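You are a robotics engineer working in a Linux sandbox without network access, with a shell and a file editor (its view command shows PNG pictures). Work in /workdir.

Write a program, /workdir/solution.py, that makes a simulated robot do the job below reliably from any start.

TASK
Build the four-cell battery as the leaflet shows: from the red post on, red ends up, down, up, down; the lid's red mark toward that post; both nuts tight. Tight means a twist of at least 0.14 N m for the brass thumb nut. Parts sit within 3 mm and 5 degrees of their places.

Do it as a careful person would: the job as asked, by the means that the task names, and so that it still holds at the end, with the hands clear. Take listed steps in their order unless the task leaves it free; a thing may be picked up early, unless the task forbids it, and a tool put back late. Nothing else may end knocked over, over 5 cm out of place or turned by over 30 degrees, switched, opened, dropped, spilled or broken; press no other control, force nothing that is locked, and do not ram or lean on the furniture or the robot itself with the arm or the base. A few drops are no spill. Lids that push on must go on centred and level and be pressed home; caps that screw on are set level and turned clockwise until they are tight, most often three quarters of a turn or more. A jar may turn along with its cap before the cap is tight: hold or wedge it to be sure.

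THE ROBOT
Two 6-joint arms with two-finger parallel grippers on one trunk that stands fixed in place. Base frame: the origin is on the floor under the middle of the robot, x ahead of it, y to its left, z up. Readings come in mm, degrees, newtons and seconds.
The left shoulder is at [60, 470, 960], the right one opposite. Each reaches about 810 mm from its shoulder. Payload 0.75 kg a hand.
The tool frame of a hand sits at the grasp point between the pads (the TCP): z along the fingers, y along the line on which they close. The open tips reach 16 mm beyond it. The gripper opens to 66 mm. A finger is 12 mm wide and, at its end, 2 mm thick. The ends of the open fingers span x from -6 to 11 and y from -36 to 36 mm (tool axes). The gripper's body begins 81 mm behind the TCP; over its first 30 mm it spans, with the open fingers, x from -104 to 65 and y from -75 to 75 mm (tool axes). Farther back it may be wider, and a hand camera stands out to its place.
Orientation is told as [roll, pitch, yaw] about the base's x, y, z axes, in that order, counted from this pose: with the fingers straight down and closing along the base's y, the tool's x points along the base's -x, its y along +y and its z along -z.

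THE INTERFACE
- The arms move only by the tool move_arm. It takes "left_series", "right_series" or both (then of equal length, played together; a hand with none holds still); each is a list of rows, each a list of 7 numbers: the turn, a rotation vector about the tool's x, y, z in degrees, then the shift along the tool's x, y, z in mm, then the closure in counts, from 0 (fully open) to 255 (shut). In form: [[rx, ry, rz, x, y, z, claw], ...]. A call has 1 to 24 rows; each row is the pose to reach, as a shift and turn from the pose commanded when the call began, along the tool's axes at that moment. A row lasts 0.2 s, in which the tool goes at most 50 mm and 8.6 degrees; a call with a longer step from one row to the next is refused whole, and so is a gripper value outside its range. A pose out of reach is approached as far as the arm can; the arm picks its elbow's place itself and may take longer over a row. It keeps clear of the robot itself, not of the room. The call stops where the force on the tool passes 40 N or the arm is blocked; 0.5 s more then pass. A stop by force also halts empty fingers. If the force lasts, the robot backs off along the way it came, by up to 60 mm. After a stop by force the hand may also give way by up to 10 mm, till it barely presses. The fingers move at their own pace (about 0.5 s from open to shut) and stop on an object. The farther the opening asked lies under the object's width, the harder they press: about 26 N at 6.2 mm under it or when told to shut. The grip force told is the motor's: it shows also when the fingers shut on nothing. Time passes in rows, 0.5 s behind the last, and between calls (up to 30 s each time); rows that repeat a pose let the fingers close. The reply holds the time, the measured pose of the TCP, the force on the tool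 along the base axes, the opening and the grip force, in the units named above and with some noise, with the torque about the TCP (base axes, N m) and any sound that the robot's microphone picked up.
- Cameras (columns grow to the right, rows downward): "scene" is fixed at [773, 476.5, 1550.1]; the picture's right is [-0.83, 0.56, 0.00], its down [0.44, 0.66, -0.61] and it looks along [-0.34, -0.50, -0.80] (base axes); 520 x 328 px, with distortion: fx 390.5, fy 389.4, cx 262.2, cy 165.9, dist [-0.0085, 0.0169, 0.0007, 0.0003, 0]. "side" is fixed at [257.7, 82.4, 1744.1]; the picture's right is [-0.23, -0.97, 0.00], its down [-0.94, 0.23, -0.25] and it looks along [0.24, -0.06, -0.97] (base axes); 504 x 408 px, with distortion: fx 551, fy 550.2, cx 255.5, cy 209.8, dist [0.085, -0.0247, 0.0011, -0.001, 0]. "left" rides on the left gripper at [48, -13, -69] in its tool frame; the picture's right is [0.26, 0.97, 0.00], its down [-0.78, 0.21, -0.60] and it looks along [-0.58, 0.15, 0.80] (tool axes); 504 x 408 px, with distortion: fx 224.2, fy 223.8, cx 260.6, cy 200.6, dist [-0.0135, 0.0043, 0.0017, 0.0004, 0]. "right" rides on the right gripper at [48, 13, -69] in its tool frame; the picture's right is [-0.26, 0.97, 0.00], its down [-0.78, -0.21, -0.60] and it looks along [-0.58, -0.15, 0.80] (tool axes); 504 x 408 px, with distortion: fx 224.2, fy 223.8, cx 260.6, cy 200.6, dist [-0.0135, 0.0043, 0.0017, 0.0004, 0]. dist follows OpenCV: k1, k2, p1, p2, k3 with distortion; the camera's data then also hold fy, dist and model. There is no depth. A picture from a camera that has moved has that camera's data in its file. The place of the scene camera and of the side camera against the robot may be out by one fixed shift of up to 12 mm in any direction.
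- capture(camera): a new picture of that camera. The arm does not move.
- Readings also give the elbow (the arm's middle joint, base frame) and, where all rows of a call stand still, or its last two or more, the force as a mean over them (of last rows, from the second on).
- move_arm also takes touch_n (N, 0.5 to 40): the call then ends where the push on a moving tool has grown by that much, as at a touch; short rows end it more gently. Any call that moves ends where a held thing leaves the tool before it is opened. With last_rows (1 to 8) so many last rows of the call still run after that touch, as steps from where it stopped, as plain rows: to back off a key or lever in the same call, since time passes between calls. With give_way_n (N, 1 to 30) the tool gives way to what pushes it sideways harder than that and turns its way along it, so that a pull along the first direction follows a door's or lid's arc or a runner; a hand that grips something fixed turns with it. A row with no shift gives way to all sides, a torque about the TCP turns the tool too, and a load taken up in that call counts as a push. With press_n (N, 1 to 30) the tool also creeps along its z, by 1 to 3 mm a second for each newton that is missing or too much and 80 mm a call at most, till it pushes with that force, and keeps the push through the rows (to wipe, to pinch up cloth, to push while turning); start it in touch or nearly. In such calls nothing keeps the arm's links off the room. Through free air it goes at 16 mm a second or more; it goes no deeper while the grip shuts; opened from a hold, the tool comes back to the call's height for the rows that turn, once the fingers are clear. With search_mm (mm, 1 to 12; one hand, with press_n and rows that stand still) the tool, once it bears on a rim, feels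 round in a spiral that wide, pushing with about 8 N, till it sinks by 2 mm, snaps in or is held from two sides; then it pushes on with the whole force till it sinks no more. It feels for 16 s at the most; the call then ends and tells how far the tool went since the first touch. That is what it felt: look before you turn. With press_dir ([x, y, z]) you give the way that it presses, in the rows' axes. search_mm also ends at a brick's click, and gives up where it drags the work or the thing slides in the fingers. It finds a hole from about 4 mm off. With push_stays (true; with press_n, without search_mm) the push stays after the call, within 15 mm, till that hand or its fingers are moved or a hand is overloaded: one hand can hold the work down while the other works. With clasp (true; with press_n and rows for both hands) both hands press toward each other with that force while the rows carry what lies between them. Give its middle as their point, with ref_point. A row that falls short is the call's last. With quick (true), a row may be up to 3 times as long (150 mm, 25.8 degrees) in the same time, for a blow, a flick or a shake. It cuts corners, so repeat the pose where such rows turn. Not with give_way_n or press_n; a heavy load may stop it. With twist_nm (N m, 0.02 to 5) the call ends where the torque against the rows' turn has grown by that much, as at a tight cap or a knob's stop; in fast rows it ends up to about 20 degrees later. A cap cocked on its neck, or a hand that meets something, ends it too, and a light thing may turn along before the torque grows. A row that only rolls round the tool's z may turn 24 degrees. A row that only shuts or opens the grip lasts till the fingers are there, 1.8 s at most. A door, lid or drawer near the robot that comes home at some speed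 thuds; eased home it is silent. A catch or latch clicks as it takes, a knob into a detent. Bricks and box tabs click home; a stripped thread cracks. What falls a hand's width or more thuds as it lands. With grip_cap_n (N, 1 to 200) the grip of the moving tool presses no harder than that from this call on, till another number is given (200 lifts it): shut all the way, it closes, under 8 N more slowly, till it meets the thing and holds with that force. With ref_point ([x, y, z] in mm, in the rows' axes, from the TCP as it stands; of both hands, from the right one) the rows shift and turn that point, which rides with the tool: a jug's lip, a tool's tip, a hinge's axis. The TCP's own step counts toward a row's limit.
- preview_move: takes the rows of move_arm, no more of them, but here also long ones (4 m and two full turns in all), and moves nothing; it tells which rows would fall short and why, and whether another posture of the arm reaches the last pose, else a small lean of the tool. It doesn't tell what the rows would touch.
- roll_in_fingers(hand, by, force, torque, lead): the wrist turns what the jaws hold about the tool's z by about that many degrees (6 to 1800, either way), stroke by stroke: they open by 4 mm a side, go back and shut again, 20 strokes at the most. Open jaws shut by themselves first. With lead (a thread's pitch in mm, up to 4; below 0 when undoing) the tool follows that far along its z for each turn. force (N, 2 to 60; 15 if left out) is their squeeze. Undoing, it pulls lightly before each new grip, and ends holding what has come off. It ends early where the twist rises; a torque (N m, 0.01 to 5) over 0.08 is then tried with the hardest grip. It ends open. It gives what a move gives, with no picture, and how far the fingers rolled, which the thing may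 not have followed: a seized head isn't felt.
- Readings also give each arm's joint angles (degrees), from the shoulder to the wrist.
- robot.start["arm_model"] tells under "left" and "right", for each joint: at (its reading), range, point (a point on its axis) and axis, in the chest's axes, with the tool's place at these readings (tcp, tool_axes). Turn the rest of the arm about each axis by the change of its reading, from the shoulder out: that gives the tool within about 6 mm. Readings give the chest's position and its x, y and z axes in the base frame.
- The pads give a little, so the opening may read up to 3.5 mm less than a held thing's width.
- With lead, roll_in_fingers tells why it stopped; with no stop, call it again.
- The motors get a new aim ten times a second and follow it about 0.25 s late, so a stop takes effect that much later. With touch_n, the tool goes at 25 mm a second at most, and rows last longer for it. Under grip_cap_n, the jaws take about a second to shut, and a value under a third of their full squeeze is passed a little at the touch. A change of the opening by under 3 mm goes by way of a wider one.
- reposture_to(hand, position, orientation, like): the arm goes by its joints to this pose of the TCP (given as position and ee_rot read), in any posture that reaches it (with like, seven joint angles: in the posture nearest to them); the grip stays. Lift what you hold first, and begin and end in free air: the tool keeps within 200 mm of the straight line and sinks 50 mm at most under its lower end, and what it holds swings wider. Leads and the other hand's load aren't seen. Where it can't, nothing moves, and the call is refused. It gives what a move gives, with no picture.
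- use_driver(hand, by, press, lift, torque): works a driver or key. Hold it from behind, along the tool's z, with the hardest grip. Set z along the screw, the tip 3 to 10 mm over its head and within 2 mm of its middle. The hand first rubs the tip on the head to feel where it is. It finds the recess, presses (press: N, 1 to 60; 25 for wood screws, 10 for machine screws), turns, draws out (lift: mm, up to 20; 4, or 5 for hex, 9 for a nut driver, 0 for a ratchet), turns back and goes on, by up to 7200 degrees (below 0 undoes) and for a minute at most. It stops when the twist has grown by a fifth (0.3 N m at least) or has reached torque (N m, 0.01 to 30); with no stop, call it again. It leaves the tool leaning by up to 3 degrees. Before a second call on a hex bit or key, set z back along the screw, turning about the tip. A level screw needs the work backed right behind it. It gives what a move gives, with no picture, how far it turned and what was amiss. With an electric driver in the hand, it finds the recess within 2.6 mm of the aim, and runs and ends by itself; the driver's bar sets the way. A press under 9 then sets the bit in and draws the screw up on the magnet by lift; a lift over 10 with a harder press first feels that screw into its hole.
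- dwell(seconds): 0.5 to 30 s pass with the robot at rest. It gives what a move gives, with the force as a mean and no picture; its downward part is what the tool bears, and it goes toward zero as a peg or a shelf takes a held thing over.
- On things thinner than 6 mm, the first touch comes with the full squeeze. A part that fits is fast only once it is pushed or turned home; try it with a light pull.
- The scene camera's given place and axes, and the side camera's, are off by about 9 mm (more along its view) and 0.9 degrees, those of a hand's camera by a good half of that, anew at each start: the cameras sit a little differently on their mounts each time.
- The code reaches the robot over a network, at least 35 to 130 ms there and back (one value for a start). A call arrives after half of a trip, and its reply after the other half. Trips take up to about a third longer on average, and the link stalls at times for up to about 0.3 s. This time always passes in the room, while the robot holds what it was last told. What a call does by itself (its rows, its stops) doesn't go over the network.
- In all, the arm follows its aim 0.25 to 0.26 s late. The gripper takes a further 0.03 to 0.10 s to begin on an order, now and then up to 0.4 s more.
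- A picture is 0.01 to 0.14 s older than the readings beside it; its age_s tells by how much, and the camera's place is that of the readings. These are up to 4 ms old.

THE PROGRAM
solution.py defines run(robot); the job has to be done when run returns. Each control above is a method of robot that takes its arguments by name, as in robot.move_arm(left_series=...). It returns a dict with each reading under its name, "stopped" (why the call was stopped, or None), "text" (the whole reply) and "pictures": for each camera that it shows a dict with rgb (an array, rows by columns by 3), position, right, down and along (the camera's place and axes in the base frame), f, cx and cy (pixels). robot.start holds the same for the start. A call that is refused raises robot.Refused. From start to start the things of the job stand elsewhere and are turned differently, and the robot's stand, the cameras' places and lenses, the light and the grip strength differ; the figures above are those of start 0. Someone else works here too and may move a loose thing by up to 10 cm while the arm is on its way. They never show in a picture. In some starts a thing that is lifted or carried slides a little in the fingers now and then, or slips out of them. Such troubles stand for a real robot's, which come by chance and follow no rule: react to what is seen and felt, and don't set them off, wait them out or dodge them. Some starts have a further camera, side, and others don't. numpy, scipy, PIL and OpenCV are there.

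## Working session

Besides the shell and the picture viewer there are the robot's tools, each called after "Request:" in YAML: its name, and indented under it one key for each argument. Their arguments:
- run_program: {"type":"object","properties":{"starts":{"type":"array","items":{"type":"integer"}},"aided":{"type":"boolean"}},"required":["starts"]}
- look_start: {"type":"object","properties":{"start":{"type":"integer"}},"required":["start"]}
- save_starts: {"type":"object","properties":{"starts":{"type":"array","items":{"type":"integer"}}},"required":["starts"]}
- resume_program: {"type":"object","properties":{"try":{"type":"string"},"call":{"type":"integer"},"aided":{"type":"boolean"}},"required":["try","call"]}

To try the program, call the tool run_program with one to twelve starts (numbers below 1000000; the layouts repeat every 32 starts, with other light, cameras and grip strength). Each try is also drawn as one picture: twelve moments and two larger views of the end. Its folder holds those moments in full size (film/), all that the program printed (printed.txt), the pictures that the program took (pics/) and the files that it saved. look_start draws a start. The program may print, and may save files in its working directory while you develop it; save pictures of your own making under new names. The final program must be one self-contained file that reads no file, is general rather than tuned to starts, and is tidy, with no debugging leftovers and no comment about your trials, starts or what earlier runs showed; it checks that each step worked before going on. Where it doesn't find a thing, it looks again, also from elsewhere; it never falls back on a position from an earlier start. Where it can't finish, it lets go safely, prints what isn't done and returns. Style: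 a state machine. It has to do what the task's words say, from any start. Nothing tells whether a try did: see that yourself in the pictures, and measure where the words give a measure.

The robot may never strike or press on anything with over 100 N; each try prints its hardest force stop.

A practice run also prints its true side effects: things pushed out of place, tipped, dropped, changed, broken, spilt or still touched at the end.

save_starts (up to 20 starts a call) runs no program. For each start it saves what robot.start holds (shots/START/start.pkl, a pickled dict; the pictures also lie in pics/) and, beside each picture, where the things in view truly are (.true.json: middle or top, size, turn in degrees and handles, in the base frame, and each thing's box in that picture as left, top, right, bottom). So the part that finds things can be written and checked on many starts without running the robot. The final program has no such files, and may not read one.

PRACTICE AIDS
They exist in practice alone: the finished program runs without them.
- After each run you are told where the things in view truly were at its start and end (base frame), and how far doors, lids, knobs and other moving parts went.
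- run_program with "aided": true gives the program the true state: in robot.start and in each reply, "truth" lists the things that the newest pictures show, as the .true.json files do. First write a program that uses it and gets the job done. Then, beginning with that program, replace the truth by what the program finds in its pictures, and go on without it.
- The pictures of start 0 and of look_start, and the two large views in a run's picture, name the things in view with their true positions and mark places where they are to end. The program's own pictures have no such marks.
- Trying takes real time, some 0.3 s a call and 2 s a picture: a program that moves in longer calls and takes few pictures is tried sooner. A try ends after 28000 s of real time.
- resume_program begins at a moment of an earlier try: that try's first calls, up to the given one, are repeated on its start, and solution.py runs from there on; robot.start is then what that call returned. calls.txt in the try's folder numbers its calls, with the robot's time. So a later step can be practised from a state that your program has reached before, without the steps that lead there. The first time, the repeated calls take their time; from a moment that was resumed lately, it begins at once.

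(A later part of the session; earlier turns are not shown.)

```bash
cd /workdir; ls; ls runs | tail -8; for s in 147 153 157; do echo "=== $s"; grep -v '^#' runs/038_start$s/out.txt | cut -c1-220 | tail -40; done
```

```text
dev
pics
runs
shots
solution.py
src
start0
037_start127
037_start97
038_start137
038_start147
038_start151
038_start152
038_start153
038_start157
=== 147
PLAN [0, 1, 0, 0, 1, 1, 2, 2]

  LOWER [0.1 0.1 18.8 0.1 -0.1 0.1] 40@-120 right q50 13 [-1.3 -1.2 11.5] 6 [-1.1 -0.7 5.3] 1 [-0.4 -0.4 2.2]
  R107:0.64 f0.80/1.5mm0d L108:0.81 f0.73/0.4mm0d sit [-0.3 -0.8 0.2 -0.1 0.2 0.0] 
DROP c127 c[-44 74 85]t140y-157m1.81 
!!c129 carry: dropped

  LOWER [-1.6 -0.7 14.8 -0.3 0.3 0.1] 35@-105 right q47 9 [0.3 0.3 10.0] 4 [1.9 1.8 9.7] RUB [1.0 -0.1 9.6] 4 [3.1 2.3 11.2] RUB [0.0 0.3 6.6] 1 [1.7 1.6 2.7] -1 [1.7 1.4 -0.6]
  R202:0.54 f0.90/1.1mm1d L203:0.78 f0.75/2.3mm1d sit [0.4 0.5 -0.8 0.1 -0.5 -0.0] 
  LOWER [-0.4 -0.3 12.7 -0.3 0.2 -0.0] 49@-90 right q55 7 [-0.7 0.8 8.0] 2 [-0.5 0.7 3.7] 1 [-1.1 0.4 2.0]
  R266:0.74 f0.84/1.2mm1d L267:0.90 f0.69/1.1mm1d sit [-0.4 -0.1 -0.3 0.4 0.7 0.0] 
  LOWER [-0.5 1.4 14.3 0.0 -0.1 -0.1] 34@-98 right q55 8 [-0.1 -0.0 10.7] 5 [-0.5 1.2 7.5] 2 [-0.7 1.1 5.2] 1 [-1.0 1.1 1.5]
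  R325:0.59 f0.97/1.3mm1d L326:0.78 f0.69/1.4mm1d sit [-0.5 0.2 -0.8 0.2 -0.1 -0.0] 
DROP c344 s[-41 -146 95]t0y1m1.63 
!!c346 set_in: dropped

  LOWER [0.8 -0.0 39.8 -0.2 -0.3 0.1] 40@-89 right q41 34 [-0.3 -0.7 29.7] 24 [-0.5 -0.3 22.1] 16 [-0.2 -0.2 13.7] 8 [0.4 0.6 7.8] 2 [-0.4 -0.4 0.1]
  R393:0.85 f0.84/0.5mm0d L394:0.75 f0.79/0.3mm1d sit [-0.0 -0.1 -0.3 0.1 -0.0 0.1] 
DROP c416 l[5 -60 138]t0y-0m1.72 
!!c418 set_in: dropped

!!c426 -> l[6 -60 139]t0y-0m1.72 inspect: the lid is not where it was seen

!!c456 (cpu 64) n[-62 14 9]t0y-75m1.62 n[-82 97 9]t0y-7m1.56 survey: no loose lid is to be seen

!!c477 (cpu 55) n[-62 14 9]t0y-75m1.62 n[-82 97 9]t0y-7m1.56 survey: no loose lid is to be seen

!!c503 (cpu 57) n[-62 14 9]t0y-75m1.62 n[-82 97 9]t0y-7m1.56 survey: no loose lid is to be seen

!!c524 (cpu 52) n[-62 15 9]t0y-44m1.63 n[-82 97 9]t0y39m1.58 survey: no loose lid is to be seen

!!c548 (cpu 54) n[-62 15 9]t0y-44m1.63 n[-82 97 9]t0y39m1.58 survey: no loose lid is to be seen

!!c569 (cpu 44) n[-62 15 9]t0y-44m1.63 n[-82 97 9]t0y-28m1.59 survey: no loose lid is to be seen

=== 153
PLAN [0, 0, 1, 1, 1, 1, 2, 2]

  LOWER [1.2 -0.7 14.8 -0.0 -0.2 -0.1] 46@-113 right q48 9 [0.8 0.2 11.1] 5 [1.2 0.8 10.9] RUB [0.3 -0.3 8.5] 2 [-0.5 -0.1 0.8]
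  R91:0.61 f0.69/1.2mm1d L92:0.69 f0.81/0.4mm0d sit [-1.1 0.6 0.1 0.3 0.7 0.0] 
  LOWER [1.7 0.7 16.9 -0.0 -0.3 0.0] 35@-113 right q40 11 [0.7 0.6 11.9] 6 [0.9 0.5 8.3] 2 [0.7 0.3 3.1] 1 [0.7 0.3 2.8]
  R146:0.58 f0.79/2.4mm1d L147:0.76 f0.74/1.9mm1d sit [-0.5 -0.5 -0.2 -0.6 -0.7 -0.0] 
DROP c165 c[-43 94 72]t63y-73m1.81 
!!c167 carry: dropped

  LOWER [-0.5 1.0 17.2 0.0 -0.1 0.0] 55@-90 right q45 11 [0.2 0.2 10.2] 4 [0.7 0.1 5.6] 1 [0.2 -0.1 0.1]
  R235:0.58 f0.74/0.9mm1d L236:0.78 f0.72/0.9mm0d sit [-0.8 -0.4 0.0 -0.1 1.0 0.0] 
DROP c270 c[-35 -39 141]t180y82m1.69 
!!c272 set_in: dropped

!!c293 (cpu 46) s[-45 -186 4]t0y0m1.69 l[10 -168 -0]t8y3m1.49 n[-109 104 2]t90y150m1.64 n[-96 -246 0]t0y-66m1.35 survey: no loose cell is to be seen

!!c323 (cpu 46) s[-45 -186 4]t0y0m1.69 l[9 -163 0]t0y6m1.62 n[-109 104 2]t90y150m1.64 n[-97 -246 0]t0y125m1.36 survey: no loose cell is to be seen

!!c346 (cpu 47) s[-45 -185 4]t0y0m1.70 l[9 -163 0]t0y6m1.62 n[-109 104 2]t90y150m1.64 n[-97 -246 0]t0y125m1.36 survey: no loose cell is to be seen

!!c374 (cpu 47) s[-45 -185 4]t0y0m1.70 l[8 -161 0]t0y6m1.62 n[-110 105 0]t0y35m1.62 n[-97 -246 0]t0y125m1.36 survey: no loose cell is to be seen

!!c394 (cpu 45) s[-46 -185 4]t0y0m1.75 l[8 -161 0]t0y6m1.62 n[-109 105 0]t0y45m1.71 n[-97 -246 0]t0y165m1.64 survey: no loose cell is to be seen

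!!c421 (cpu 50) s[-46 -185 4]t0y0m1.75 l[8 -161 0]t0y6m1.62 n[-109 105 0]t0y45m1.71 n[-97 -246 0]t0y165m1.64 survey: no loose cell is to be seen

!!c442 (cpu 49) s[-46 -185 4]t0y0m1.75 l[9 -163 0]t0y6m1.65 n[-109 105 0]t0y45m1.71 n[-97 -246 0]t0y165m1.64 survey: no loose cell is to be seen

=== 157
PLAN [0, 1, 1, 0, 1, 1, 2, 2]

  LOWER [1.0 0.6 17.7 0.1 -0.3 0.0] 41@-112 right q60 12 [0.0 -0.5 10.2] 4 [-0.3 -1.0 3.2] 1 [-0.2 -0.9 -0.2]
  R80:0.67 f0.86/2.1mm1d L81:0.63 f0.93/1.0mm0d sit [-0.5 -0.9 -0.3 -0.5 0.7 -0.0] 
DROP c113 c[1 -6 73]t180y-61m1.85 
!!c115 set_in: dropped

!!c122 -> c[1 -6 73]t180y-61m1.85 inspect: the cell is not where it was seen

  LOWER [-0.0 0.8 15.2 -0.1 -0.0 0.0] 56@-90 right q68 9 [0.4 0.5 9.9] 4 [0.2 0.5 5.6] 1 [0.2 0.5 2.7] -1 [0.4 0.5 -0.1]
  R169:0.68 f0.84/0.9mm2d L170:0.79 f0.73/1.0mm1d sit [0.2 -0.1 -0.7 0.9 -0.8 0.0] 
DROP c187 c[-10 69 132]t70y-84m1.73 
!!c189 carry: dropped

!!c196 -> c[-8 68 136]t70y-84m1.73 inspect: the cell is not where it was seen

  LOWER [1.1 0.5 16.5 0.0 -0.1 0.0] 61@-90 right q74 10 [1.6 0.0 12.0] 6 [0.4 0.9 7.4] 1 [-0.0 0.6 2.4]
  R243:0.59 f1.00/0.3mm1d L244:0.77 f0.84/0.3mm1d sit [-0.1 -0.3 -0.3 -0.3 0.4 0.0] 
  LOWER [-0.3 0.5 16.7 -0.0 0.1 0.0] 25@-89 right q54 11 [-0.5 -0.2 11.1] 5 [0.6 0.3 4.6] 1 [0.9 0.5 1.2]
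  R301:0.72 f0.93/1.2mm1d L302:0.76 f0.51/1.8mm1d sit [0.1 0.1 -0.8 -0.1 -0.2 -0.0] 
DROP c318 s[-24 -69 116]t17y41m1.66 
!!c320 set_in: dropped

!!c347 (cpu 61) l[26 -181 3]t1y0m1.67 n[-105 24 0]t0y44m1.74 n[-48 64 9]t0y-93m1.64 survey: no loose spacer is to be seen

!!c366 (cpu 58) l[26 -184 0]t0y0m1.59 n[-111 25 0]t0y68m1.74 n[-48 64 9]t0y-93m1.64 survey: no loose spacer is to be seen

!!c391 (cpu 64) l[26 -184 0]t0y0m1.59 n[-111 25 0]t0y68m1.74 n[-48 64 9]t0y-93m1.64 survey: no loose spacer is to be seen

!!c414 (cpu 62) l[26 -184 0]t0y0m1.59 n[-111 25 0]t0y68m1.74 n[-48 64 9]t0y-93m1.64 survey: no loose spacer is to be seen

!!c437 (cpu 60) l[26 -184 0]t0y0m1.59 n[-111 25 0]t0y68m1.74 n[-48 64 9]t0y-176m1.70 survey: no loose spacer is to be seen

!!c459 (cpu 56) l[26 -181 3]t1y0m1.68 n[-111 25 0]t0y68m1.74 n[-48 64 9]t0y-176m1.70 survey: no loose spacer is to be seen

!!c486 (cpu 45) l[26 -181 3]t1y0m1.68 n[-111 25 0]t0y68m1.74 n[-48 64 9]t0y-176m1.70 survey: no loose spacer is to be seen
```

```bash
cd /workdir; wc -l src/*.py; cat src/j_job.py
```

```text
    93 src/a_geom.py
   160 src/b_solids.py
   233 src/c_view.py
   115 src/d_parts.py
   279 src/e_arm.py
   275 src/f_plan.py
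   188 src/f_spot.py
   308 src/g_work.py
   229 src/i_hands.py
   312 src/j_job.py
  2192 total
# ----------------------------------------------------------------------------
# The job: each state does a step, checks it, and names the state that follows.
# ----------------------------------------------------------------------------
ZONES = [((-125, 60), (80, 300)), ((-125, 60), (-300, -80)), ((-125, -20), (-110, 110)), ((0, 150), (-350, -200)),
         ((30, 60), (-130, 130)), ((-125, -10), (-350, -170)), ((-125, -10), (150, 320))]
ASIDES = (0, 50, -50, 25, -25, 90, -90)


def patch(x, y, z=5.0):
    return np.array([(a, b, z) for a in np.linspace(*x, 4) for b in np.linspace(*y, 5)])


class Job:
    MOST_TROUBLES, MOST_REGRASPS, MOST_CLEARINGS, MOST_SCREWINGS = 12, 6, 4, 9

    def __init__(self, robot):
        self.work = Workplace(robot)
        self.calibrated, self.tight, self.faults, self.wound = set(), set(), [], dict.fromkeys(SEATS, 0.0)
        self.part = self.course = self.screwing = None
        self.troubles = self.surveys = self.passings = self.jams = self.regrasps = self.clearings = self.screwings = 0

    def run(self):
        state = self.find_bench
        while state:
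            try:
                state = state()
            except (Trouble, self.work.robot.Refused, np.linalg.LinAlgError) as trouble:
                print(f"{state.__name__}: {trouble}")
                self.troubles += 1
                following = self.recover if self.troubles <= self.MOST_TROUBLES else self.give_up
                state = {self.give_up: self.clear, self.clear: self.report}.get(state, following)

    @property
    def seat(self):
        """The first seat that is still empty."""
        return next((seat for seat in SEATS if seat not in self.work.seated), None)

    @property
    def aside(self):
        """After each trouble, things are looked at from another side."""
        return ASIDES[self.troubles % len(ASIDES)]

    def seat_for(self, kind):
        return next(seat for seat in SEATS if seat.kind is kind and seat not in self.work.seated)

    def pack_before(self, seat):
        """The parts that are still to go in before this seat's turn comes."""
        return [early.kind.body.at(self.work.holder.T @ early.T)
                for early in SEATS[SEATS.index(self.seat):SEATS.index(seat)]]

    def shut_in(self):
        """A loose part that no hand would get at once the pack has grown beside it, if there is one."""
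        work, holder = self.work, Cluster([HOLDER])
        wanted = {seat.kind for seat in SEATS if seat not in work.seated} - {self.seat.kind}
        for part in work.loose() if self.clearings < self.MOST_CLEARINGS else []:
            if part.kind in wanted and part.kind.cluster.clearance(part.T, holder, 50) < 50:
                later = work.bodies(part, *work.arms) + self.pack_before(self.seat_for(part.kind))
                site = Site(part.kind, part.T, later, TAKE_GAP, 25, 1.0)
                if not any(cost < 3.5 for arm in work.arms for cost, _, _ in ranked(arm, [site], 1)):
                    self.clearings += 1
                    return part
        return None

    def missing(self):
        """The kinds of which fewer parts are known than there are seats."""
        wanted = [seat.kind for seat in SEATS]
        return {kind for kind in wanted if sum(part.kind is kind for part in self.work.parts) < wanted.count(kind)}

    def miss(self, part, seat):
        return difference(part.like(self.work.holder.T @ seat.T), part.T)

    def sitting(self, part, seat):
        """Whether the part is in its seat; for a nut, whether it is on its post."""
        miss = self.miss(part, seat)
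        if part.kind is NUT:
            return norm(miss[:2]) < 3.5 and -3 < miss[2] < 8.5 and norm(miss[3:]) < 15
        return norm(miss[:3]) < 2.5 and norm(miss[3:]) < 4

    def thread_left(self, seat):
        """How high a nut still is over the lid, by the turns that it has been given."""
        return max(seat.rest - NUT_PITCH * self.wound[seat] / 360, 0.0)

    def find_bench(self):
        """Find the bench roughly: in the fixed cameras, again with the hands out of their way, then from the hands."""
        work = self.work
        fixed = [camera for camera in ("scene", "side") if camera in work.robot.start["pictures"]]
        found = not self.troubles % 2 and any(work.place_bench(camera) for camera in fixed)
        for arm in work.arms:
            work.park(arm)
        found = found or any(work.place_bench(camera) for camera in reversed(fixed))
        for arm in work.arms:
            if not found and work.watch(arm, patch((-90, 90), (-150, 150)), 340, 60, self.aside, margin=110.0):
                found = work.place_bench(arm.side)
                work.park(arm)
        if not found:
            raise Trouble("the cell holder is not to be seen")
        return self.calibrate

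    def calibrate(self):
        """Each hand looks at the holder and at its own finger tips."""
        work, holder = self.work, patch((-22, 22), (-78, 78))
        for arm in [arm for arm in work.arms if arm not in self.calibrated]:
            arm.open_to(FULL_OPENING)
            work.watch(arm, holder, 240, 60, self.aside, margin=60.0)
            views = [work.look(arm, afresh=True)]
            if views[0].share < 0.35:
                raise Trouble(f"the {arm.side} hand does not see the holder")
            for opening, aside in ((30, -35), (FULL_OPENING, 35)):
                arm.open_to(opening)
                work.watch(arm, holder, 165, 48, aside + self.aside)
                views.append(work.look(arm))
            if not work.learn_mount(arm, views):
                raise Trouble(f"the {arm.side} hand does not see its finger tips")
            work.note(work.look(arm))
            work.park(arm)
            self.calibrated.add(arm)
        return self.survey

    def survey(self):
        """Look over the bench, zone by zone, until every part is accounted for."""
        work, aside, views = self.work, ASIDES[self.surveys % len(ASIDES)], []
        self.surveys += 1
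        for count, points in enumerate(patch(*zone) for zone in ZONES):
            if count >= 2 and not self.missing():
                break
            arm = work.nearest(points.mean(0))[0] if abs(points[:, 1].mean()) > 50 else work.arms[self.surveys % 2]
            work.park(work.other(arm))
            arm.open_to(FULL_OPENING)
            if work.watch(arm, points, 195, 55, aside):
                views.append(work.look(arm))
                work.note(views[-1])
        for kind in self.missing():
            work.seek_propped(kind, views)
        if not work.loose(self.seat.kind):
            raise Trouble(f"no loose {self.seat.kind.name} is to be seen")
        return self.inspect

    def inspect(self):
        """Look closely at the part that is next, or at one that must be got out of the way of the pack first."""
        work, views = self.work, []
        part = self.shut_in() or min(work.loose(self.seat.kind),
                                     key=lambda part: (not part.propped, norm(part.place - self.seat.T[:3, 3])))
        seat, points, small = self.seat_for(part.kind), apply(part.T, part.kind.body.points[::7]), part.kind is NUT
        asides = (-40, 40) if small or part.propped else (0,)
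        for arm, aside in itertools.product(work.nearest(part.place), asides):
            if len(views) < len(asides):
                work.park(work.other(arm))
                arm.open_to(FULL_OPENING)
                if work.watch(arm, points, 120 if small else 160, 45 if small else 55, aside + self.aside):
                    views.append(work.look(arm))
                    work.note(views[-1])
        self.part = part = work.successor(part)
        if not (views and work.examine(part, views, seat)):
            work.parts.remove(part)
            if part.kind in self.missing():
                work.seek_propped(part.kind, views)
            raise Trouble(f"the {part.kind.name} is not where it was seen")
        return self.book if self.sitting(part, seat) else self.take

    def take(self):
        """Plan the part's course and take it up; in a tight spot the finger tips may graze the ground."""
        work, part, seat = self.work, self.part, self.seat_for(self.part.kind)
        obstacles = work.bodies(part, *work.arms)
        later = obstacles + self.pack_before(seat)
        leave = Site(part.kind, work.holder.T @ seat.T, later, LEAVE_GAP, seat.catches[0] + 12, 1.0, work.attempts)
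        self.course, self.passings, self.jams = Course(work.arms, leave, later), 0, 0
        plan = self.course.start if seat is self.seat else self.course.start_to_rest
        for least in (0.3, -1.0, -2.5):
            start = plan(Site(part.kind, part.T, obstacles, TAKE_GAP, 25, least, work.attempts))
            if start:
                work.park(work.other(start[0]))
                pick(work, start[0], part, start[1])
                return self.carry
        raise Trouble(f"no hand can take the {part.kind.name} as it lies")

    def carry(self):
        """Pass the part from hand to hand until it is held so that it can go in."""
        if self.part.kind is not self.seat.kind or self.jams >= 2 or not holding(self.part.arm, self.part.kind):
            return self.regrasp
        cost, passing = self.course.onward(self.part.arm, self.part.grip, 2)
        if cost == np.inf or (passing and self.passings >= 5):
            return self.regrasp
        if passing:
            self.passings += 1
            hand_over(self.work, self.part, *passing)
            return self.carry
        return self.set_in

    def regrasp(self):
        lay_down(self.work, self.part, self.course)
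        self.regrasps += 1
        return self.inspect if self.regrasps < self.MOST_REGRASPS else self.give_up

    def set_in(self):
        work, seat, part = self.work, self.seat, self.part
        self.jams += 1
        self.wound[seat] = 0.0
        eyes = insert(work, part, seat, self.course.leave)
        let_go(part.arm, part, LEAVE_GAP)
        part.T = part.like(work.holder.T @ raised(seat.T, seat.rest))
        if not (work.measure(part, eyes) and self.sitting(part, seat)):
            raise Trouble(f"the {seat.name} is not seen in its seat")
        return self.book

    def book(self):
        """The part is seen in its seat."""
        seat, part = self.seat, self.part
        part.T = part.like(self.work.holder.T @ raised(seat.T, np.clip(self.miss(part, seat)[2], 0, seat.rest)))
        self.work.seated[seat] = part
        self.work.attempts.clear()
        self.troubles = self.regrasps = 0
        return self.proceed

    def proceed(self):
        self.screwing = next((seat for seat in reversed(self.work.seated)
                              if seat.kind is NUT and seat not in self.tight), None)
        if self.screwing:
            return self.screw_down if self.screwings < self.MOST_SCREWINGS else self.give_up
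        if self.seat:
            return self.survey if self.missing() else self.inspect
        return self.review

    def screw_down(self):
        """Run a nut down its post, with a fresh look every few turns, and tighten it once it bears on the lid."""
        work, seat = self.work, self.screwing
        self.screwings += 1
        nut = work.seated[seat]
        stroke = Stroke(work.arms, nut.place.copy(), work.bodies(nut, *work.arms))
        work.park(work.other(stroke.arm))
        for _ in range(4):
            nut.T = pose((work.holder.T @ raised(seat.T, self.thread_left(seat)))[:3, 3], about(2, stroke.high))
            approach(work, stroke.arm, nut, stroke.grip, stroke.GAP)
            stroke.place, bearing, enough = nut.place.copy(), False, self.wound[seat] + 1200
            while not bearing and self.wound[seat] < enough:
                turned, bearing = stroke.run_down()
                self.wound[seat] += turned
            tight = bearing and stroke.tighten()
            nut.T = pose(stroke.place)
            let_go(stroke.arm, nut, stroke.GAP)
            view = work.look(stroke.arm)
            if not work.refit_holder(view):
                raise Trouble("the pack does not stand as it did")
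            seen_down = work.refit(nut, view, spread(2, 2, 2, 3, 3, 3)) and self.miss(nut, seat)[2] < 1.5
            if tight and (self.thread_left(seat) < 0.5 or seen_down):
                self.tight.add(seat)
                return self.proceed
        raise Trouble(f"the {seat.name} does not come tight")

    def review(self):
        """Look the whole pack over from both sides."""
        work, doubtful = self.work, set(SEATS)
        for arm, aside in itertools.product(work.arms, (25, -20)):
            if doubtful:
                work.park(work.other(arm))
                arm.open_to(FULL_OPENING)
                work.watch(arm, patch((-17, -17), (-70, 70), 50.0), 170, 25,
                           aside * np.sign(SHOULDERS[arm.side][1]))
                view = work.look(arm)
                work.refit_holder(view)
                for seat in list(doubtful):
                    part = copy.copy(work.seated[seat])
                    merit, part.T = appraise(part.kind, part.T, [view], work.bodies(work.seated[seat], *work.arms),
                                             spread(2, 2, 2, 2, 2, 2))
                    if merit is not None and merit > 0.7 * LEAST_MERIT[part.kind] and self.sitting(part, seat):
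                        doubtful.remove(seat)
        self.faults = [f"the {seat.name} is not seen to sit right" for seat in SEATS if seat in doubtful]
        return self.clear

    def recover(self):
        """Get the hands free, see what they hold, and go on from there."""
        work = self.work
        for part in [part for part in work.parts if part.arm and part.arm.opening < 2]:
            part.pass_to(None)
            if not overlap(part.body, FRAME):
                work.parts.remove(part)
        if self.part in work.loose() and self.part.propped:
            work.parts.remove(self.part)
        if self.screwing:
            del work.seated[self.screwing]
            self.screwing = None
        for arm in sorted(work.arms, key=lambda arm: len(work.load(arm))):
            work.withdraw(arm)
            if not work.load(arm):
                work.park(arm)
        if len(self.calibrated) < 2:
            return self.calibrate if self.calibrated else self.find_bench
        if self.part in work.parts and self.part.arm:
            work.refind(self.part)
            return self.carry
        return self.proceed

    def give_up(self):
        if self.part and self.part.arm and self.part.arm.opening > 2:
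            self.work.withdraw(self.part.arm)
            lay_down(self.work, self.part, self.course)
        return self.clear

    def clear(self):
        for arm in self.work.arms:
            self.work.withdraw(arm)
            self.work.park(arm)
        return self.report

    def report(self):
        faults = ([f"the {seat.name} is not in place" for seat in SEATS if seat not in self.work.seated]
                  + [f"the {seat.name} is not tight" for seat in SEATS if seat.kind is NUT and seat not in self.tight]
                  + self.faults)
        print("Not done: " + "; ".join(faults) + "." if faults else "The battery is built and both nuts are tight.")


def run(robot):
    Job(robot).run()
```

```bash
cd /workdir; cat src/a_geom.py src/b_solids.py src/c_view.py
```

```text
import copy
import functools
import itertools

import cv2
import numpy as np
from scipy.spatial.transform import Rotation

# ----------------------------------------------------------------------------
# Poses are 4 x 4 matrices; lengths are in mm and angles in degrees.
# ----------------------------------------------------------------------------
X, Y, Z = np.eye(3)
DOWN = np.diag([-1.0, 1.0, -1.0])
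norm = np.linalg.norm
inv = np.linalg.inv


def unit(v):
    v = np.asarray(v, float)
    return v / np.maximum(norm(v, axis=-1, keepdims=True), 1e-12)


def rot(vector):
    return cv2.Rodrigues(np.radians(np.asarray(vector, float)))[0]


def about(axis, degrees):
    """Turns about the x, y or z axis (0, 1 or 2), one for each angle."""
    a = np.radians(degrees)
    i, j = (axis + 1) % 3, (axis + 2) % 3
    R = np.zeros(np.shape(a) + (3, 3))
    R[..., axis, axis], R[..., i, i], R[..., j, j] = 1, np.cos(a), np.cos(a)
    R[..., j, i], R[..., i, j] = np.sin(a), -np.sin(a)
    return R


def rotvec(R):
    return np.degrees(Rotation.from_matrix(R).as_rotvec())


def pose(t=(0, 0, 0), R=np.eye(3)):
    T = np.zeros(np.shape(R)[:-2] + (4, 4))
    T[..., :3, :3], T[..., :3, 3], T[..., 3, 3] = R, t, 1
    return T


def apply(T, points):
    return np.asarray(points, float) @ T[:3, :3].T + T[:3, 3]


def motion(step, pivot):
    """The rigid motion that turns by step[3:] about the pivot and shifts by step[:3]."""
    R = rot(step[3:])
    return pose(pivot - R @ pivot + step[:3], R)


def turn(vector, pivot):
    return motion(np.r_[0.0, 0.0, 0.0, vector], np.asarray(pivot, float))


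def difference(A, B):
    """The shift and turn, along the base axes, that lead from pose A to pose B."""
    return np.r_[B[:3, 3] - A[:3, 3], rotvec(B[:3, :3] @ A[:3, :3].T)]


def blend(A, B, share):
    return motion(difference(A, B) * share, A[:3, 3]) @ A


def angle(a, b):
    return float(np.degrees(np.arccos(np.clip(unit(a) @ unit(b), -1, 1))))


def swing(a, b):
    """The shortest turn that takes direction a to direction b."""
    axis = np.cross(a, b)
    if norm(axis) < 1e-9:
        axis = np.cross(a, [0.3, 0.8, 0.5])
    return rot(unit(axis) * angle(a, b))


def heading(v):
    return float(np.degrees(np.arctan2(v[1], v[0])))


def wrap(degrees):
    return (degrees + 180.0) % 360.0 - 180.0


def spread(*sigmas):
    return np.diag(np.square(np.array(sigmas, float)))


# ----------------------------------------------------------------------------
# Solids: they are traced to predict a picture, and measured to keep clear of.
# ----------------------------------------------------------------------------
PAINT = dict(cream=(205, 195, 165), table=(186, 182, 174), blue=(42, 66, 140), black=(30, 30, 33),
             red=(190, 36, 42), teal=(70, 178, 158), white=(244, 242, 238), grey=(72, 72, 78),
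             brass=(178, 134, 46), steel=(125, 120, 112), orange=(210, 130, 52), finger=(36, 34, 32),
             paper=(200, 200, 205), floor=(115, 85, 65), gleam=(255, 245, 175))


def ring(x, y, z, radius):
    a = np.linspace(0, 2 * np.pi, int(np.clip(radius * 4, 12, 40)), endpoint=False)
    radial = np.c_[np.cos(a), np.sin(a), 0 * a]
    return [x, y, z] + radius * radial, np.cross(Z, radial)


def line(a, b):
    length = norm(b - a)
    count = int(np.clip(length / 1.5, 2, 110))
    share = (np.arange(count)[:, None] + 0.5) / count
    return a + share * (b - a), np.tile((b - a) / length, (count, 1))


def cross_circle(origin, rays, x, y, radius):
    """Where rays enter and leave an endless upright cylinder."""
    offset = origin[:2] - (x, y)
    a = np.maximum((rays[:, :2] ** 2).sum(1), 1e-12)
    b = rays[:, :2] @ offset
    square = b * b - a * (offset @ offset - radius ** 2)
    root = np.sqrt(np.maximum(square, 0))
    return np.where(square > 0, (-b - root) / a, np.inf), np.where(square > 0, (-b + root) / a, -np.inf)


class Solid:
    """A convex solid between two quadrangles, or an upright cylinder, with upright bores."""

    def __init__(self, paint, lower, upper, radius=None, bores=(), edges=True):
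        lower, upper = np.array(lower, float), np.array(upper, float)
        self.colour = np.array(PAINT[paint], float)
        self.radius, self.bores, self.edges = radius, bores, edges
        self.corners = np.vstack([lower, upper])
        self.middle = self.corners.mean(0)
        self.reach = norm(self.corners - self.middle, axis=1).max()
        self.bottom, self.top = lower[:, 2].min(), upper[:, 2].max()
        faces = [lower, upper]
        if radius:
            curves = [ring(*self.middle[:2], z, radius) for z in (self.bottom, self.top)]
        else:
            faces += [np.array([lower[i - 1], lower[i], upper[i], upper[i - 1]]) for i in range(4)]
            curves = [line(a[i - 1], a[i]) for a in (lower, upper) for i in range(4)]
            curves += [line(lower[i], upper[i]) for i in range(4)]
        curves += [ring(x, y, z, r) for x, y, r, floor in bores for z in (self.top, self.bottom) if z > floor]
        self.curves = [np.vstack(part) for part in zip(*curves)]
        normals = unit([np.cross(f[2] - f[0], f[3] - f[1]) for f in faces])
        centres = np.array([f.mean(0) for f in faces])
        self.normals = normals * np.sign(((centres - self.middle) * normals).sum(1))[:, None]
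        self.offsets = (self.normals * centres).sum(1)

    def outline(self, eye):
        """Points and tangents of the edges, with a cylinder's flanks as seen from the eye."""
        curves = [self.curves]
        offset = eye[:2] - self.middle[:2]
        if self.radius and norm(offset) > self.radius:
            for side in (-1, 1):
                a = np.arctan2(offset[1], offset[0]) + side * np.arccos(self.radius / norm(offset))
                x, y = self.middle[:2] + self.radius * np.array([np.cos(a), np.sin(a)])
                curves.append(line(np.array([x, y, self.bottom]), np.array([x, y, self.top])))
        return [np.vstack(part) for part in zip(*curves)]

    def trace(self, origin, rays):
        """Distance along each ray, the normal that it meets, and the light there if it ends in a bore."""
        slope = rays @ self.normals.T
        slope[np.abs(slope) < 1e-12] = 1e-12
        cross = (self.offsets - self.normals @ origin) / slope
        entries = np.where(slope < 0, cross, -np.inf)
        near, far = entries.max(1), np.where(slope > 0, cross, np.inf).min(1)
        normal = self.normals[entries.argmax(1)]
        if self.radius:
            enter, leave = cross_circle(origin, rays, *self.middle[:2], self.radius)
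            flank = (enter > near) & np.isfinite(enter)
            normal[flank] = unit((origin + rays[flank] * enter[flank, None] - self.middle) * (1, 1, 0))
            near, far = np.maximum(near, enter), np.minimum(far, leave)
        gloom = np.zeros(len(rays))
        for x, y, radius, floor in self.bores:
            enter, leave = cross_circle(origin, rays, x, y, radius)
            inside = (enter <= near) & (near < leave) & (origin[2] + near * rays[:, 2] > floor)
            ground = np.where(rays[:, 2] < 0, (floor - origin[2]) / np.minimum(rays[:, 2], -1e-12), np.inf)
            near = np.where(inside, np.minimum(leave, ground), near)
            gloom[inside] = 0.45 if radius > 5 else 0.2
        return np.where((near < far) & (near > 0), near, np.inf), normal, gloom

    def hull(self):
        """Fourteen planes that bound the solid, and points along its edges."""
        planes, points = np.c_[self.normals, -self.offsets], [self.curves[0][::2 if self.reach < 40 else 7]]
        if self.radius:
            rim = ring(0, 0, 0, 1.0)[0]
            planes = np.r_[planes, np.c_[rim, -rim @ self.middle - self.radius]]
            for foot in (self.middle + self.radius * rim) * (1, 1, 0):
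                points.append(line(foot + self.bottom * Z, foot + self.top * Z)[0][::3])
        else:
            points.append(self.corners)
        return np.resize(planes, (14, 4)), np.vstack(points)


def quad(x0, x1, y0, y1, z):
    return [(x0, y0, z), (x1, y0, z), (x1, y1, z), (x0, y1, z)]


def box(paint, x, y, z, **options):
    return Solid(paint, quad(*x, *y, z[0]), quad(*x, *y, z[1]), **options)


def rod(paint, radius, z, x=0.0, y=0.0, **options):
    return box(paint, (x - radius, x + radius), (y - radius, y + radius), z, radius=radius, **options)


def mirrored(*makers):
    return [make(sign) for make in makers for sign in (1, -1)]


class Body:
    """Solids that move together."""

    def __init__(self, solids):
        self.solids, self.T = solids, np.eye(4)
        planes, points = zip(*(solid.hull() for solid in solids))
        self.planes, points = np.array(planes), np.vstack(points)
        self.points = points[np.unique(np.floor(points / 2.5) @ (1, 1e3, 1e6), return_index=True)[1]]
        self.points = np.vstack([self.points] + [solid.corners for solid in solids if not solid.radius])

    @property
    def place(self):
        return self.T[:3, 3]

    @property
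    def axis(self):
        return self.T[:3, 2]

    def at(self, T):
        body = copy.copy(self)
        body.T = T
        return body


class Cluster:
    """Bodies taken together, to measure how close they come to another cluster."""

    def __init__(self, bodies):
        self.planes = np.vstack([body.planes @ inv(body.T) for body in bodies])
        self.points = np.vstack([apply(body.T, body.points) for body in bodies])
        self.balls = np.array([np.r_[apply(b.T, s.middle), s.reach] for b in bodies for s in b.solids])

    def clearance(self, T, other, limit):
        """The gap, up to the limit, between this cluster moved by T and the other."""
        least = limit
        for a, b, move in ((self, other, T), (other, self, inv(T))):
            planes = b.planes @ move
            rough = (planes[..., :3] @ a.balls[:, :3].T + planes[..., 3:]).max(1) - a.balls[:, 3]
            for faces in planes[rough.min(1) < least]:
                least = min(least, (faces[:, :3] @ a.points.T + faces[:, 3:]).max(0).min())
        return least
# ----------------------------------------------------------------------------
# Seeing: the edges that a set of bodies would show are matched to a picture.
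# ----------------------------------------------------------------------------
def tint(rgb):
    """Colour on a scale where light matters little: logarithmic, with hue stressed."""
    level = np.log(np.asarray(rgb, np.float32) + 14)
    grey = level.mean(-1, keepdims=True)
    return 0.6 * grey + 1.6 * (level - grey)


def sample(image, uv):
    flat = uv.reshape(-1, 2).astype(np.float32)
    padded = np.zeros((-(-len(flat) // 1024) * 1024, 2), np.float32)
    padded[:len(flat)] = flat
    values = cv2.remap(image, padded.reshape(-1, 1024, 2), None, cv2.INTER_LINEAR,
                       borderMode=cv2.BORDER_REPLICATE)
    return values.reshape(len(padded), -1)[:len(flat)].reshape(*uv.shape[:-1], -1)


def agreement(seen, expected):
    """How well a colour step that is seen agrees with the expected one, from 0 to 1."""
    size = np.sqrt((expected ** 2).sum(-1))
    along = np.maximum((seen * expected).sum(-1), 0) / size
    aligned = along ** 2 / ((seen ** 2).sum(-1) + 1e-4)
    return aligned * along ** 2 / (along ** 2 + (0.05 + 0.22 * size) ** 2)


def trace(bodies, eye, rays):
    """For each ray: the distance, the colour and the index of the body that it meets."""
    depth, owner = np.full(len(rays), np.inf), np.full(len(rays), -1)
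    colour = np.tile(np.array(PAINT["floor"], float), (len(rays), 1))
    for index, body in enumerate(bodies):
        R = body.T[:3, :3]
        origin, local = (eye - body.place) @ R, rays @ R
        for solid in body.solids:
            offset = solid.middle - origin
            near = np.flatnonzero(offset @ offset - (local @ offset) ** 2 < solid.reach ** 2)
            if not len(near):
                continue
            distance, normal, gloom = solid.trace(origin, local[near])
            first = distance < depth[near]
            shade = np.where(gloom > 0, gloom, 0.68 + 0.32 * np.maximum(normal @ R[2], 0))
            depth[near[first]], owner[near[first]] = distance[first], index
            colour[near[first]] = solid.colour * shade[first, None]
    return depth, colour, owner


class Edges:
    """Samples of visible edges: place, pixel, normal in the picture, expected colour step."""

    def __init__(self, points, uv, normal, step):
        self.points, self.uv, self.normal, self.step = points, uv, normal, step

    def __len__(self):
        return len(self.points)

    def __getitem__(self, keep):
        return Edges(self.points[keep], self.uv[keep], self.normal[keep], self.step[keep])


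class Fit:
    """A rigid correction, how certain it is, and the share of edges that bear it out."""

    def __init__(self, move, covariance, count=0, total=0):
        self.move, self.covariance = move, covariance
        self.count, self.total, self.share = count, total, count / max(total, 1)


class View:
    """A picture with its camera."""

    def __init__(self, picture):
        self.rgb = np.asarray(picture["rgb"], np.float32)
        self.size = np.array(self.rgb.shape[1::-1])
        self.focal = np.array([picture["f"], picture.get("fy", picture["f"])], float)
        self.centre = np.array([picture["cx"], picture["cy"]], float)
        self.dist = np.array(picture.get("dist", np.zeros(5)), float)
        axes = np.array([picture["right"], picture["down"], picture["along"]], float).T
        self.told = pose(picture["position"], Rotation.from_matrix(axes).as_matrix())
        self.T, self.covariance = self.told.copy(), spread(6, 6, 6, 0.6, 0.6, 0.6)
        self.tints = tint(cv2.GaussianBlur(self.rgb, (0, 0), 0.6))
        self.slopes, self.hands, self.share = {}, [], 0.0

    @property
    def eye(self):
        return self.T[:3, 3]

    def bend(self, xy):
        k1, k2, p1, p2, k3 = self.dist
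        x, y = xy[..., 0], xy[..., 1]
        r = np.minimum(x * x + y * y, 4.0)
        gain = 1 + r * (k1 + r * (k2 + r * k3))
        return np.stack([x * gain + 2 * p1 * x * y + p2 * (r + 2 * x * x),
                         y * gain + 2 * p2 * x * y + p1 * (r + 2 * y * y)], -1)

    def project(self, points):
        local = (np.asarray(points, float) - self.eye) @ self.T[:3, :3]
        xy = local[..., :2] / np.maximum(local[..., 2:], 1e-3)
        return np.where(local[..., 2:] > 10, self.bend(xy) * self.focal + self.centre, -1e4)

    def rays(self, uv):
        bent = (np.asarray(uv, float) - self.centre) / self.focal
        xy = bent.copy()
        for _ in range(4):
            xy += bent - self.bend(xy)
        return unit(np.concatenate([xy, np.ones_like(xy[..., :1])], -1)) @ self.T[:3, :3].T

    def on_level(self, uv, height):
        rays = self.rays(uv)
        return self.eye + rays * (height - self.eye[2]) / np.minimum(rays[..., 2:], -1e-3)

    def within(self, uv, margin=3):
        return ((uv > margin) & (uv < self.size - 1 - margin)).all(-1)

    def trace(self, bodies, uv):
        return trace(bodies, self.eye, self.rays(uv))

    def edges(self, targets, others, spacing=3.0):
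        """The edges of the targets that should show, with the other bodies about."""
        points, tangents = [], []
        for body in targets:
            eye = apply(inv(body.T), self.eye)
            for solid in body.solids:
                if solid.edges:
                    p, t = solid.outline(eye)
                    points.append(apply(body.T, p))
                    tangents.append(t @ body.T[:3, :3].T)
        points, tangents = np.vstack(points), np.vstack(tangents)
        uv = self.project(points)
        along = unit(self.project(points + 0.1 * tangents) - uv)
        normal = np.c_[-along[:, 1], along[:, 0]]
        keep = self.within(uv)
        points, uv, normal = points[keep], uv[keep], normal[keep]
        count = len(points)
        if not count:
            return Edges(points, uv, normal, points)
        probes = np.vstack([uv + normal * k for k in (-2.5, -0.4, 0.4, 2.5)])
        depth, colour, owner = (a.reshape(4, count, -1) for a in self.trace(targets + others, probes))
        distance = norm(points - self.eye, axis=1)[:, None]
        own = (np.abs(depth[1:3] - distance) < 1.5 + 0.012 * distance) & (owner[1:3] < len(targets))
        hidden = (depth < distance - 6) & (owner >= len(targets))
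        colour = tint(colour)
        step = colour[2] - colour[1]
        steady = ((colour[3] - colour[0]) * step).sum(1) > 0.3 * (step ** 2).sum(1)
        keep = own.any(0)[:, 0] & ~hidden.any(0)[:, 0] & steady & (norm(step, axis=1) > 0.2)
        edges = Edges(points, uv, normal, step)[keep]
        cells = np.floor(edges.uv / spacing) @ (1, 4096)
        return edges[np.sort(np.unique(cells, return_index=True)[1])]

    def shifts(self, points, pivot):
        """How the points' pixels move with a small shift and turn about the pivot."""
        uv = self.project(points)
        steps = np.eye(6) * 0.05
        return np.stack([self.project(apply(motion(s, pivot), points)) - uv for s in steps], -1) / 0.05

    def support(self, edges, uv, blur):
        """How well the picture shows these edges at each of several sets of pixels."""
        if blur not in self.slopes:
            smooth = cv2.GaussianBlur(self.tints, (0, 0), blur) * (0.31 * np.hypot(blur, 1.2))
            self.slopes[blur] = [cv2.Sobel(smooth, -1, 1 - k, k) for k in (0, 1)]
        normal = edges.normal.astype(np.float32)
        seen = sum(sample(self.slopes[blur][k], uv) * normal[:, k:k + 1] for k in (0, 1))
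        return np.where(self.within(uv, 0), agreement(seen, edges.step.astype(np.float32)), 0.15).mean(-1)

    def search(self, edges, pivot, covariance):
        """The step within the covariance that best lays the edges on the picture."""
        random = np.random.default_rng(len(edges))
        edges = edges[random.permutation(len(edges))[:170]]
        shifts = self.shifts(edges.points, pivot)
        root = np.linalg.cholesky(covariance)
        shifts = (shifts @ root).reshape(-1, 6)
        width = np.sqrt((shifts ** 2).sum(1).mean())
        draws = random.normal(size=(int(np.clip(20 * width ** 2, 200, 2400)), 6)) * 1.15
        draws[0] = 0
        for blur, jitter in ((2.4, 2.6), (2.4, 1.8), (1.2, 1.3), (1.2, 0.8), (1.2, 0.0)):
            uv = edges.uv + (draws @ shifts.T).reshape(len(draws), -1, 2)
            score = self.support(edges, uv, blur) - 0.004 * (draws ** 2).sum(1)
            best = draws[np.argsort(-score)[:24]]
            if not jitter:
                return root @ best[0]
            metric = shifts.T @ shifts / len(shifts) * 4 / jitter ** 2 + np.eye(6) * 3
            noise = random.normal(size=(12 * len(best), 6)) @ np.linalg.cholesky(inv(metric)).T
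            draws = np.vstack([best, np.repeat(best, 12, axis=0) + noise])

    def match(self, edges, reach):
        """For each edge: how far along its normal the picture has it, and how plainly."""
        offsets = np.arange(-reach - 1.5, reach + 1.6, 0.5)
        along = np.c_[edges.normal[:, 1], -edges.normal[:, 0]]
        uv = edges.uv[:, None] + edges.normal[:, None] * offsets[:, None]
        profile = sum(sample(self.rgb, uv + k * along[:, None]) for k in (-1.2, 0, 1.2)) / 3
        after, before = (profile[:, 5:-1] + profile[:, 6:]) / 2, (profile[:, 1:-5] + profile[:, :-6]) / 2
        offsets = offsets[3:-3]
        quality = agreement(tint(after) - tint(before), edges.step[:, None])
        rows = np.arange(len(edges))
        rough = (quality * np.exp(-0.5 * (offsets / reach) ** 2)).argmax(1)
        change = after - before
        sharp = (change * unit(change[rows, rough])[:, None]).sum(-1)
        peak = np.where(np.abs(offsets - offsets[rough, None]) <= 1.5, sharp, -1e9).argmax(1)
        inner = np.clip(peak, 1, len(offsets) - 2)
        a, b, c = (sharp[rows, inner + k] for k in (-1, 0, 1))
        found = (peak == inner) & (b >= a) & (b >= c)
        between = np.clip(0.5 * (a - c) / np.minimum(a - 2 * b + c, -1e-6), -0.5, 0.5)
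        return offsets[inner] + 0.5 * between, quality[rows, inner] * found

    def fit(self, targets, others, pivot, covariance, guess=None):
        """The motion of the targets, expected within the covariance, that the picture shows.

        It is searched for, unless a guess at it is given.
        """
        prior, result = inv(covariance), Fit(np.eye(4), covariance)
        step = np.zeros(6) if guess is None else difference(pose(pivot), guess @ pose(pivot))
        for reach in ((0.0, 4.0, 3.0, 2.0) if guess is None else (4.0, 3.0, 2.0)):
            move = motion(step, pivot)
            edges = self.edges([body.at(move @ body.T) for body in targets], others)
            if len(edges) < 8:
                break
            if not reach:
                step = self.search(edges, pivot, covariance)
                continue
            offset, quality = self.match(edges, reach)
            slope = np.einsum("nk,nkj->nj", edges.normal, self.shifts(edges.points, pivot + step[:3]))
            trust = quality / (0.7 ** 2 * np.clip(len(edges) / 40, 2, 10))
            change = np.zeros(6)
            for scale in (0.5 * reach, 0.35 * reach, 0.25 * reach, 0.25 * reach):
                weight = trust / (1 + ((offset - slope @ change) / scale) ** 2) ** 1.5
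                information = slope.T @ (slope * weight[:, None]) + prior
                change = np.linalg.solve(information, slope.T @ (weight * offset) - prior @ step)
            step = np.r_[step[:3] + change[:3], rotvec(rot(change[3:]) @ rot(step[3:]))]
            good = (np.abs(offset - slope @ change) < 1.0) & (quality > 0.2)
            result = Fit(motion(step, pivot), inv(information), int(good.sum()), len(good))
        return result
```

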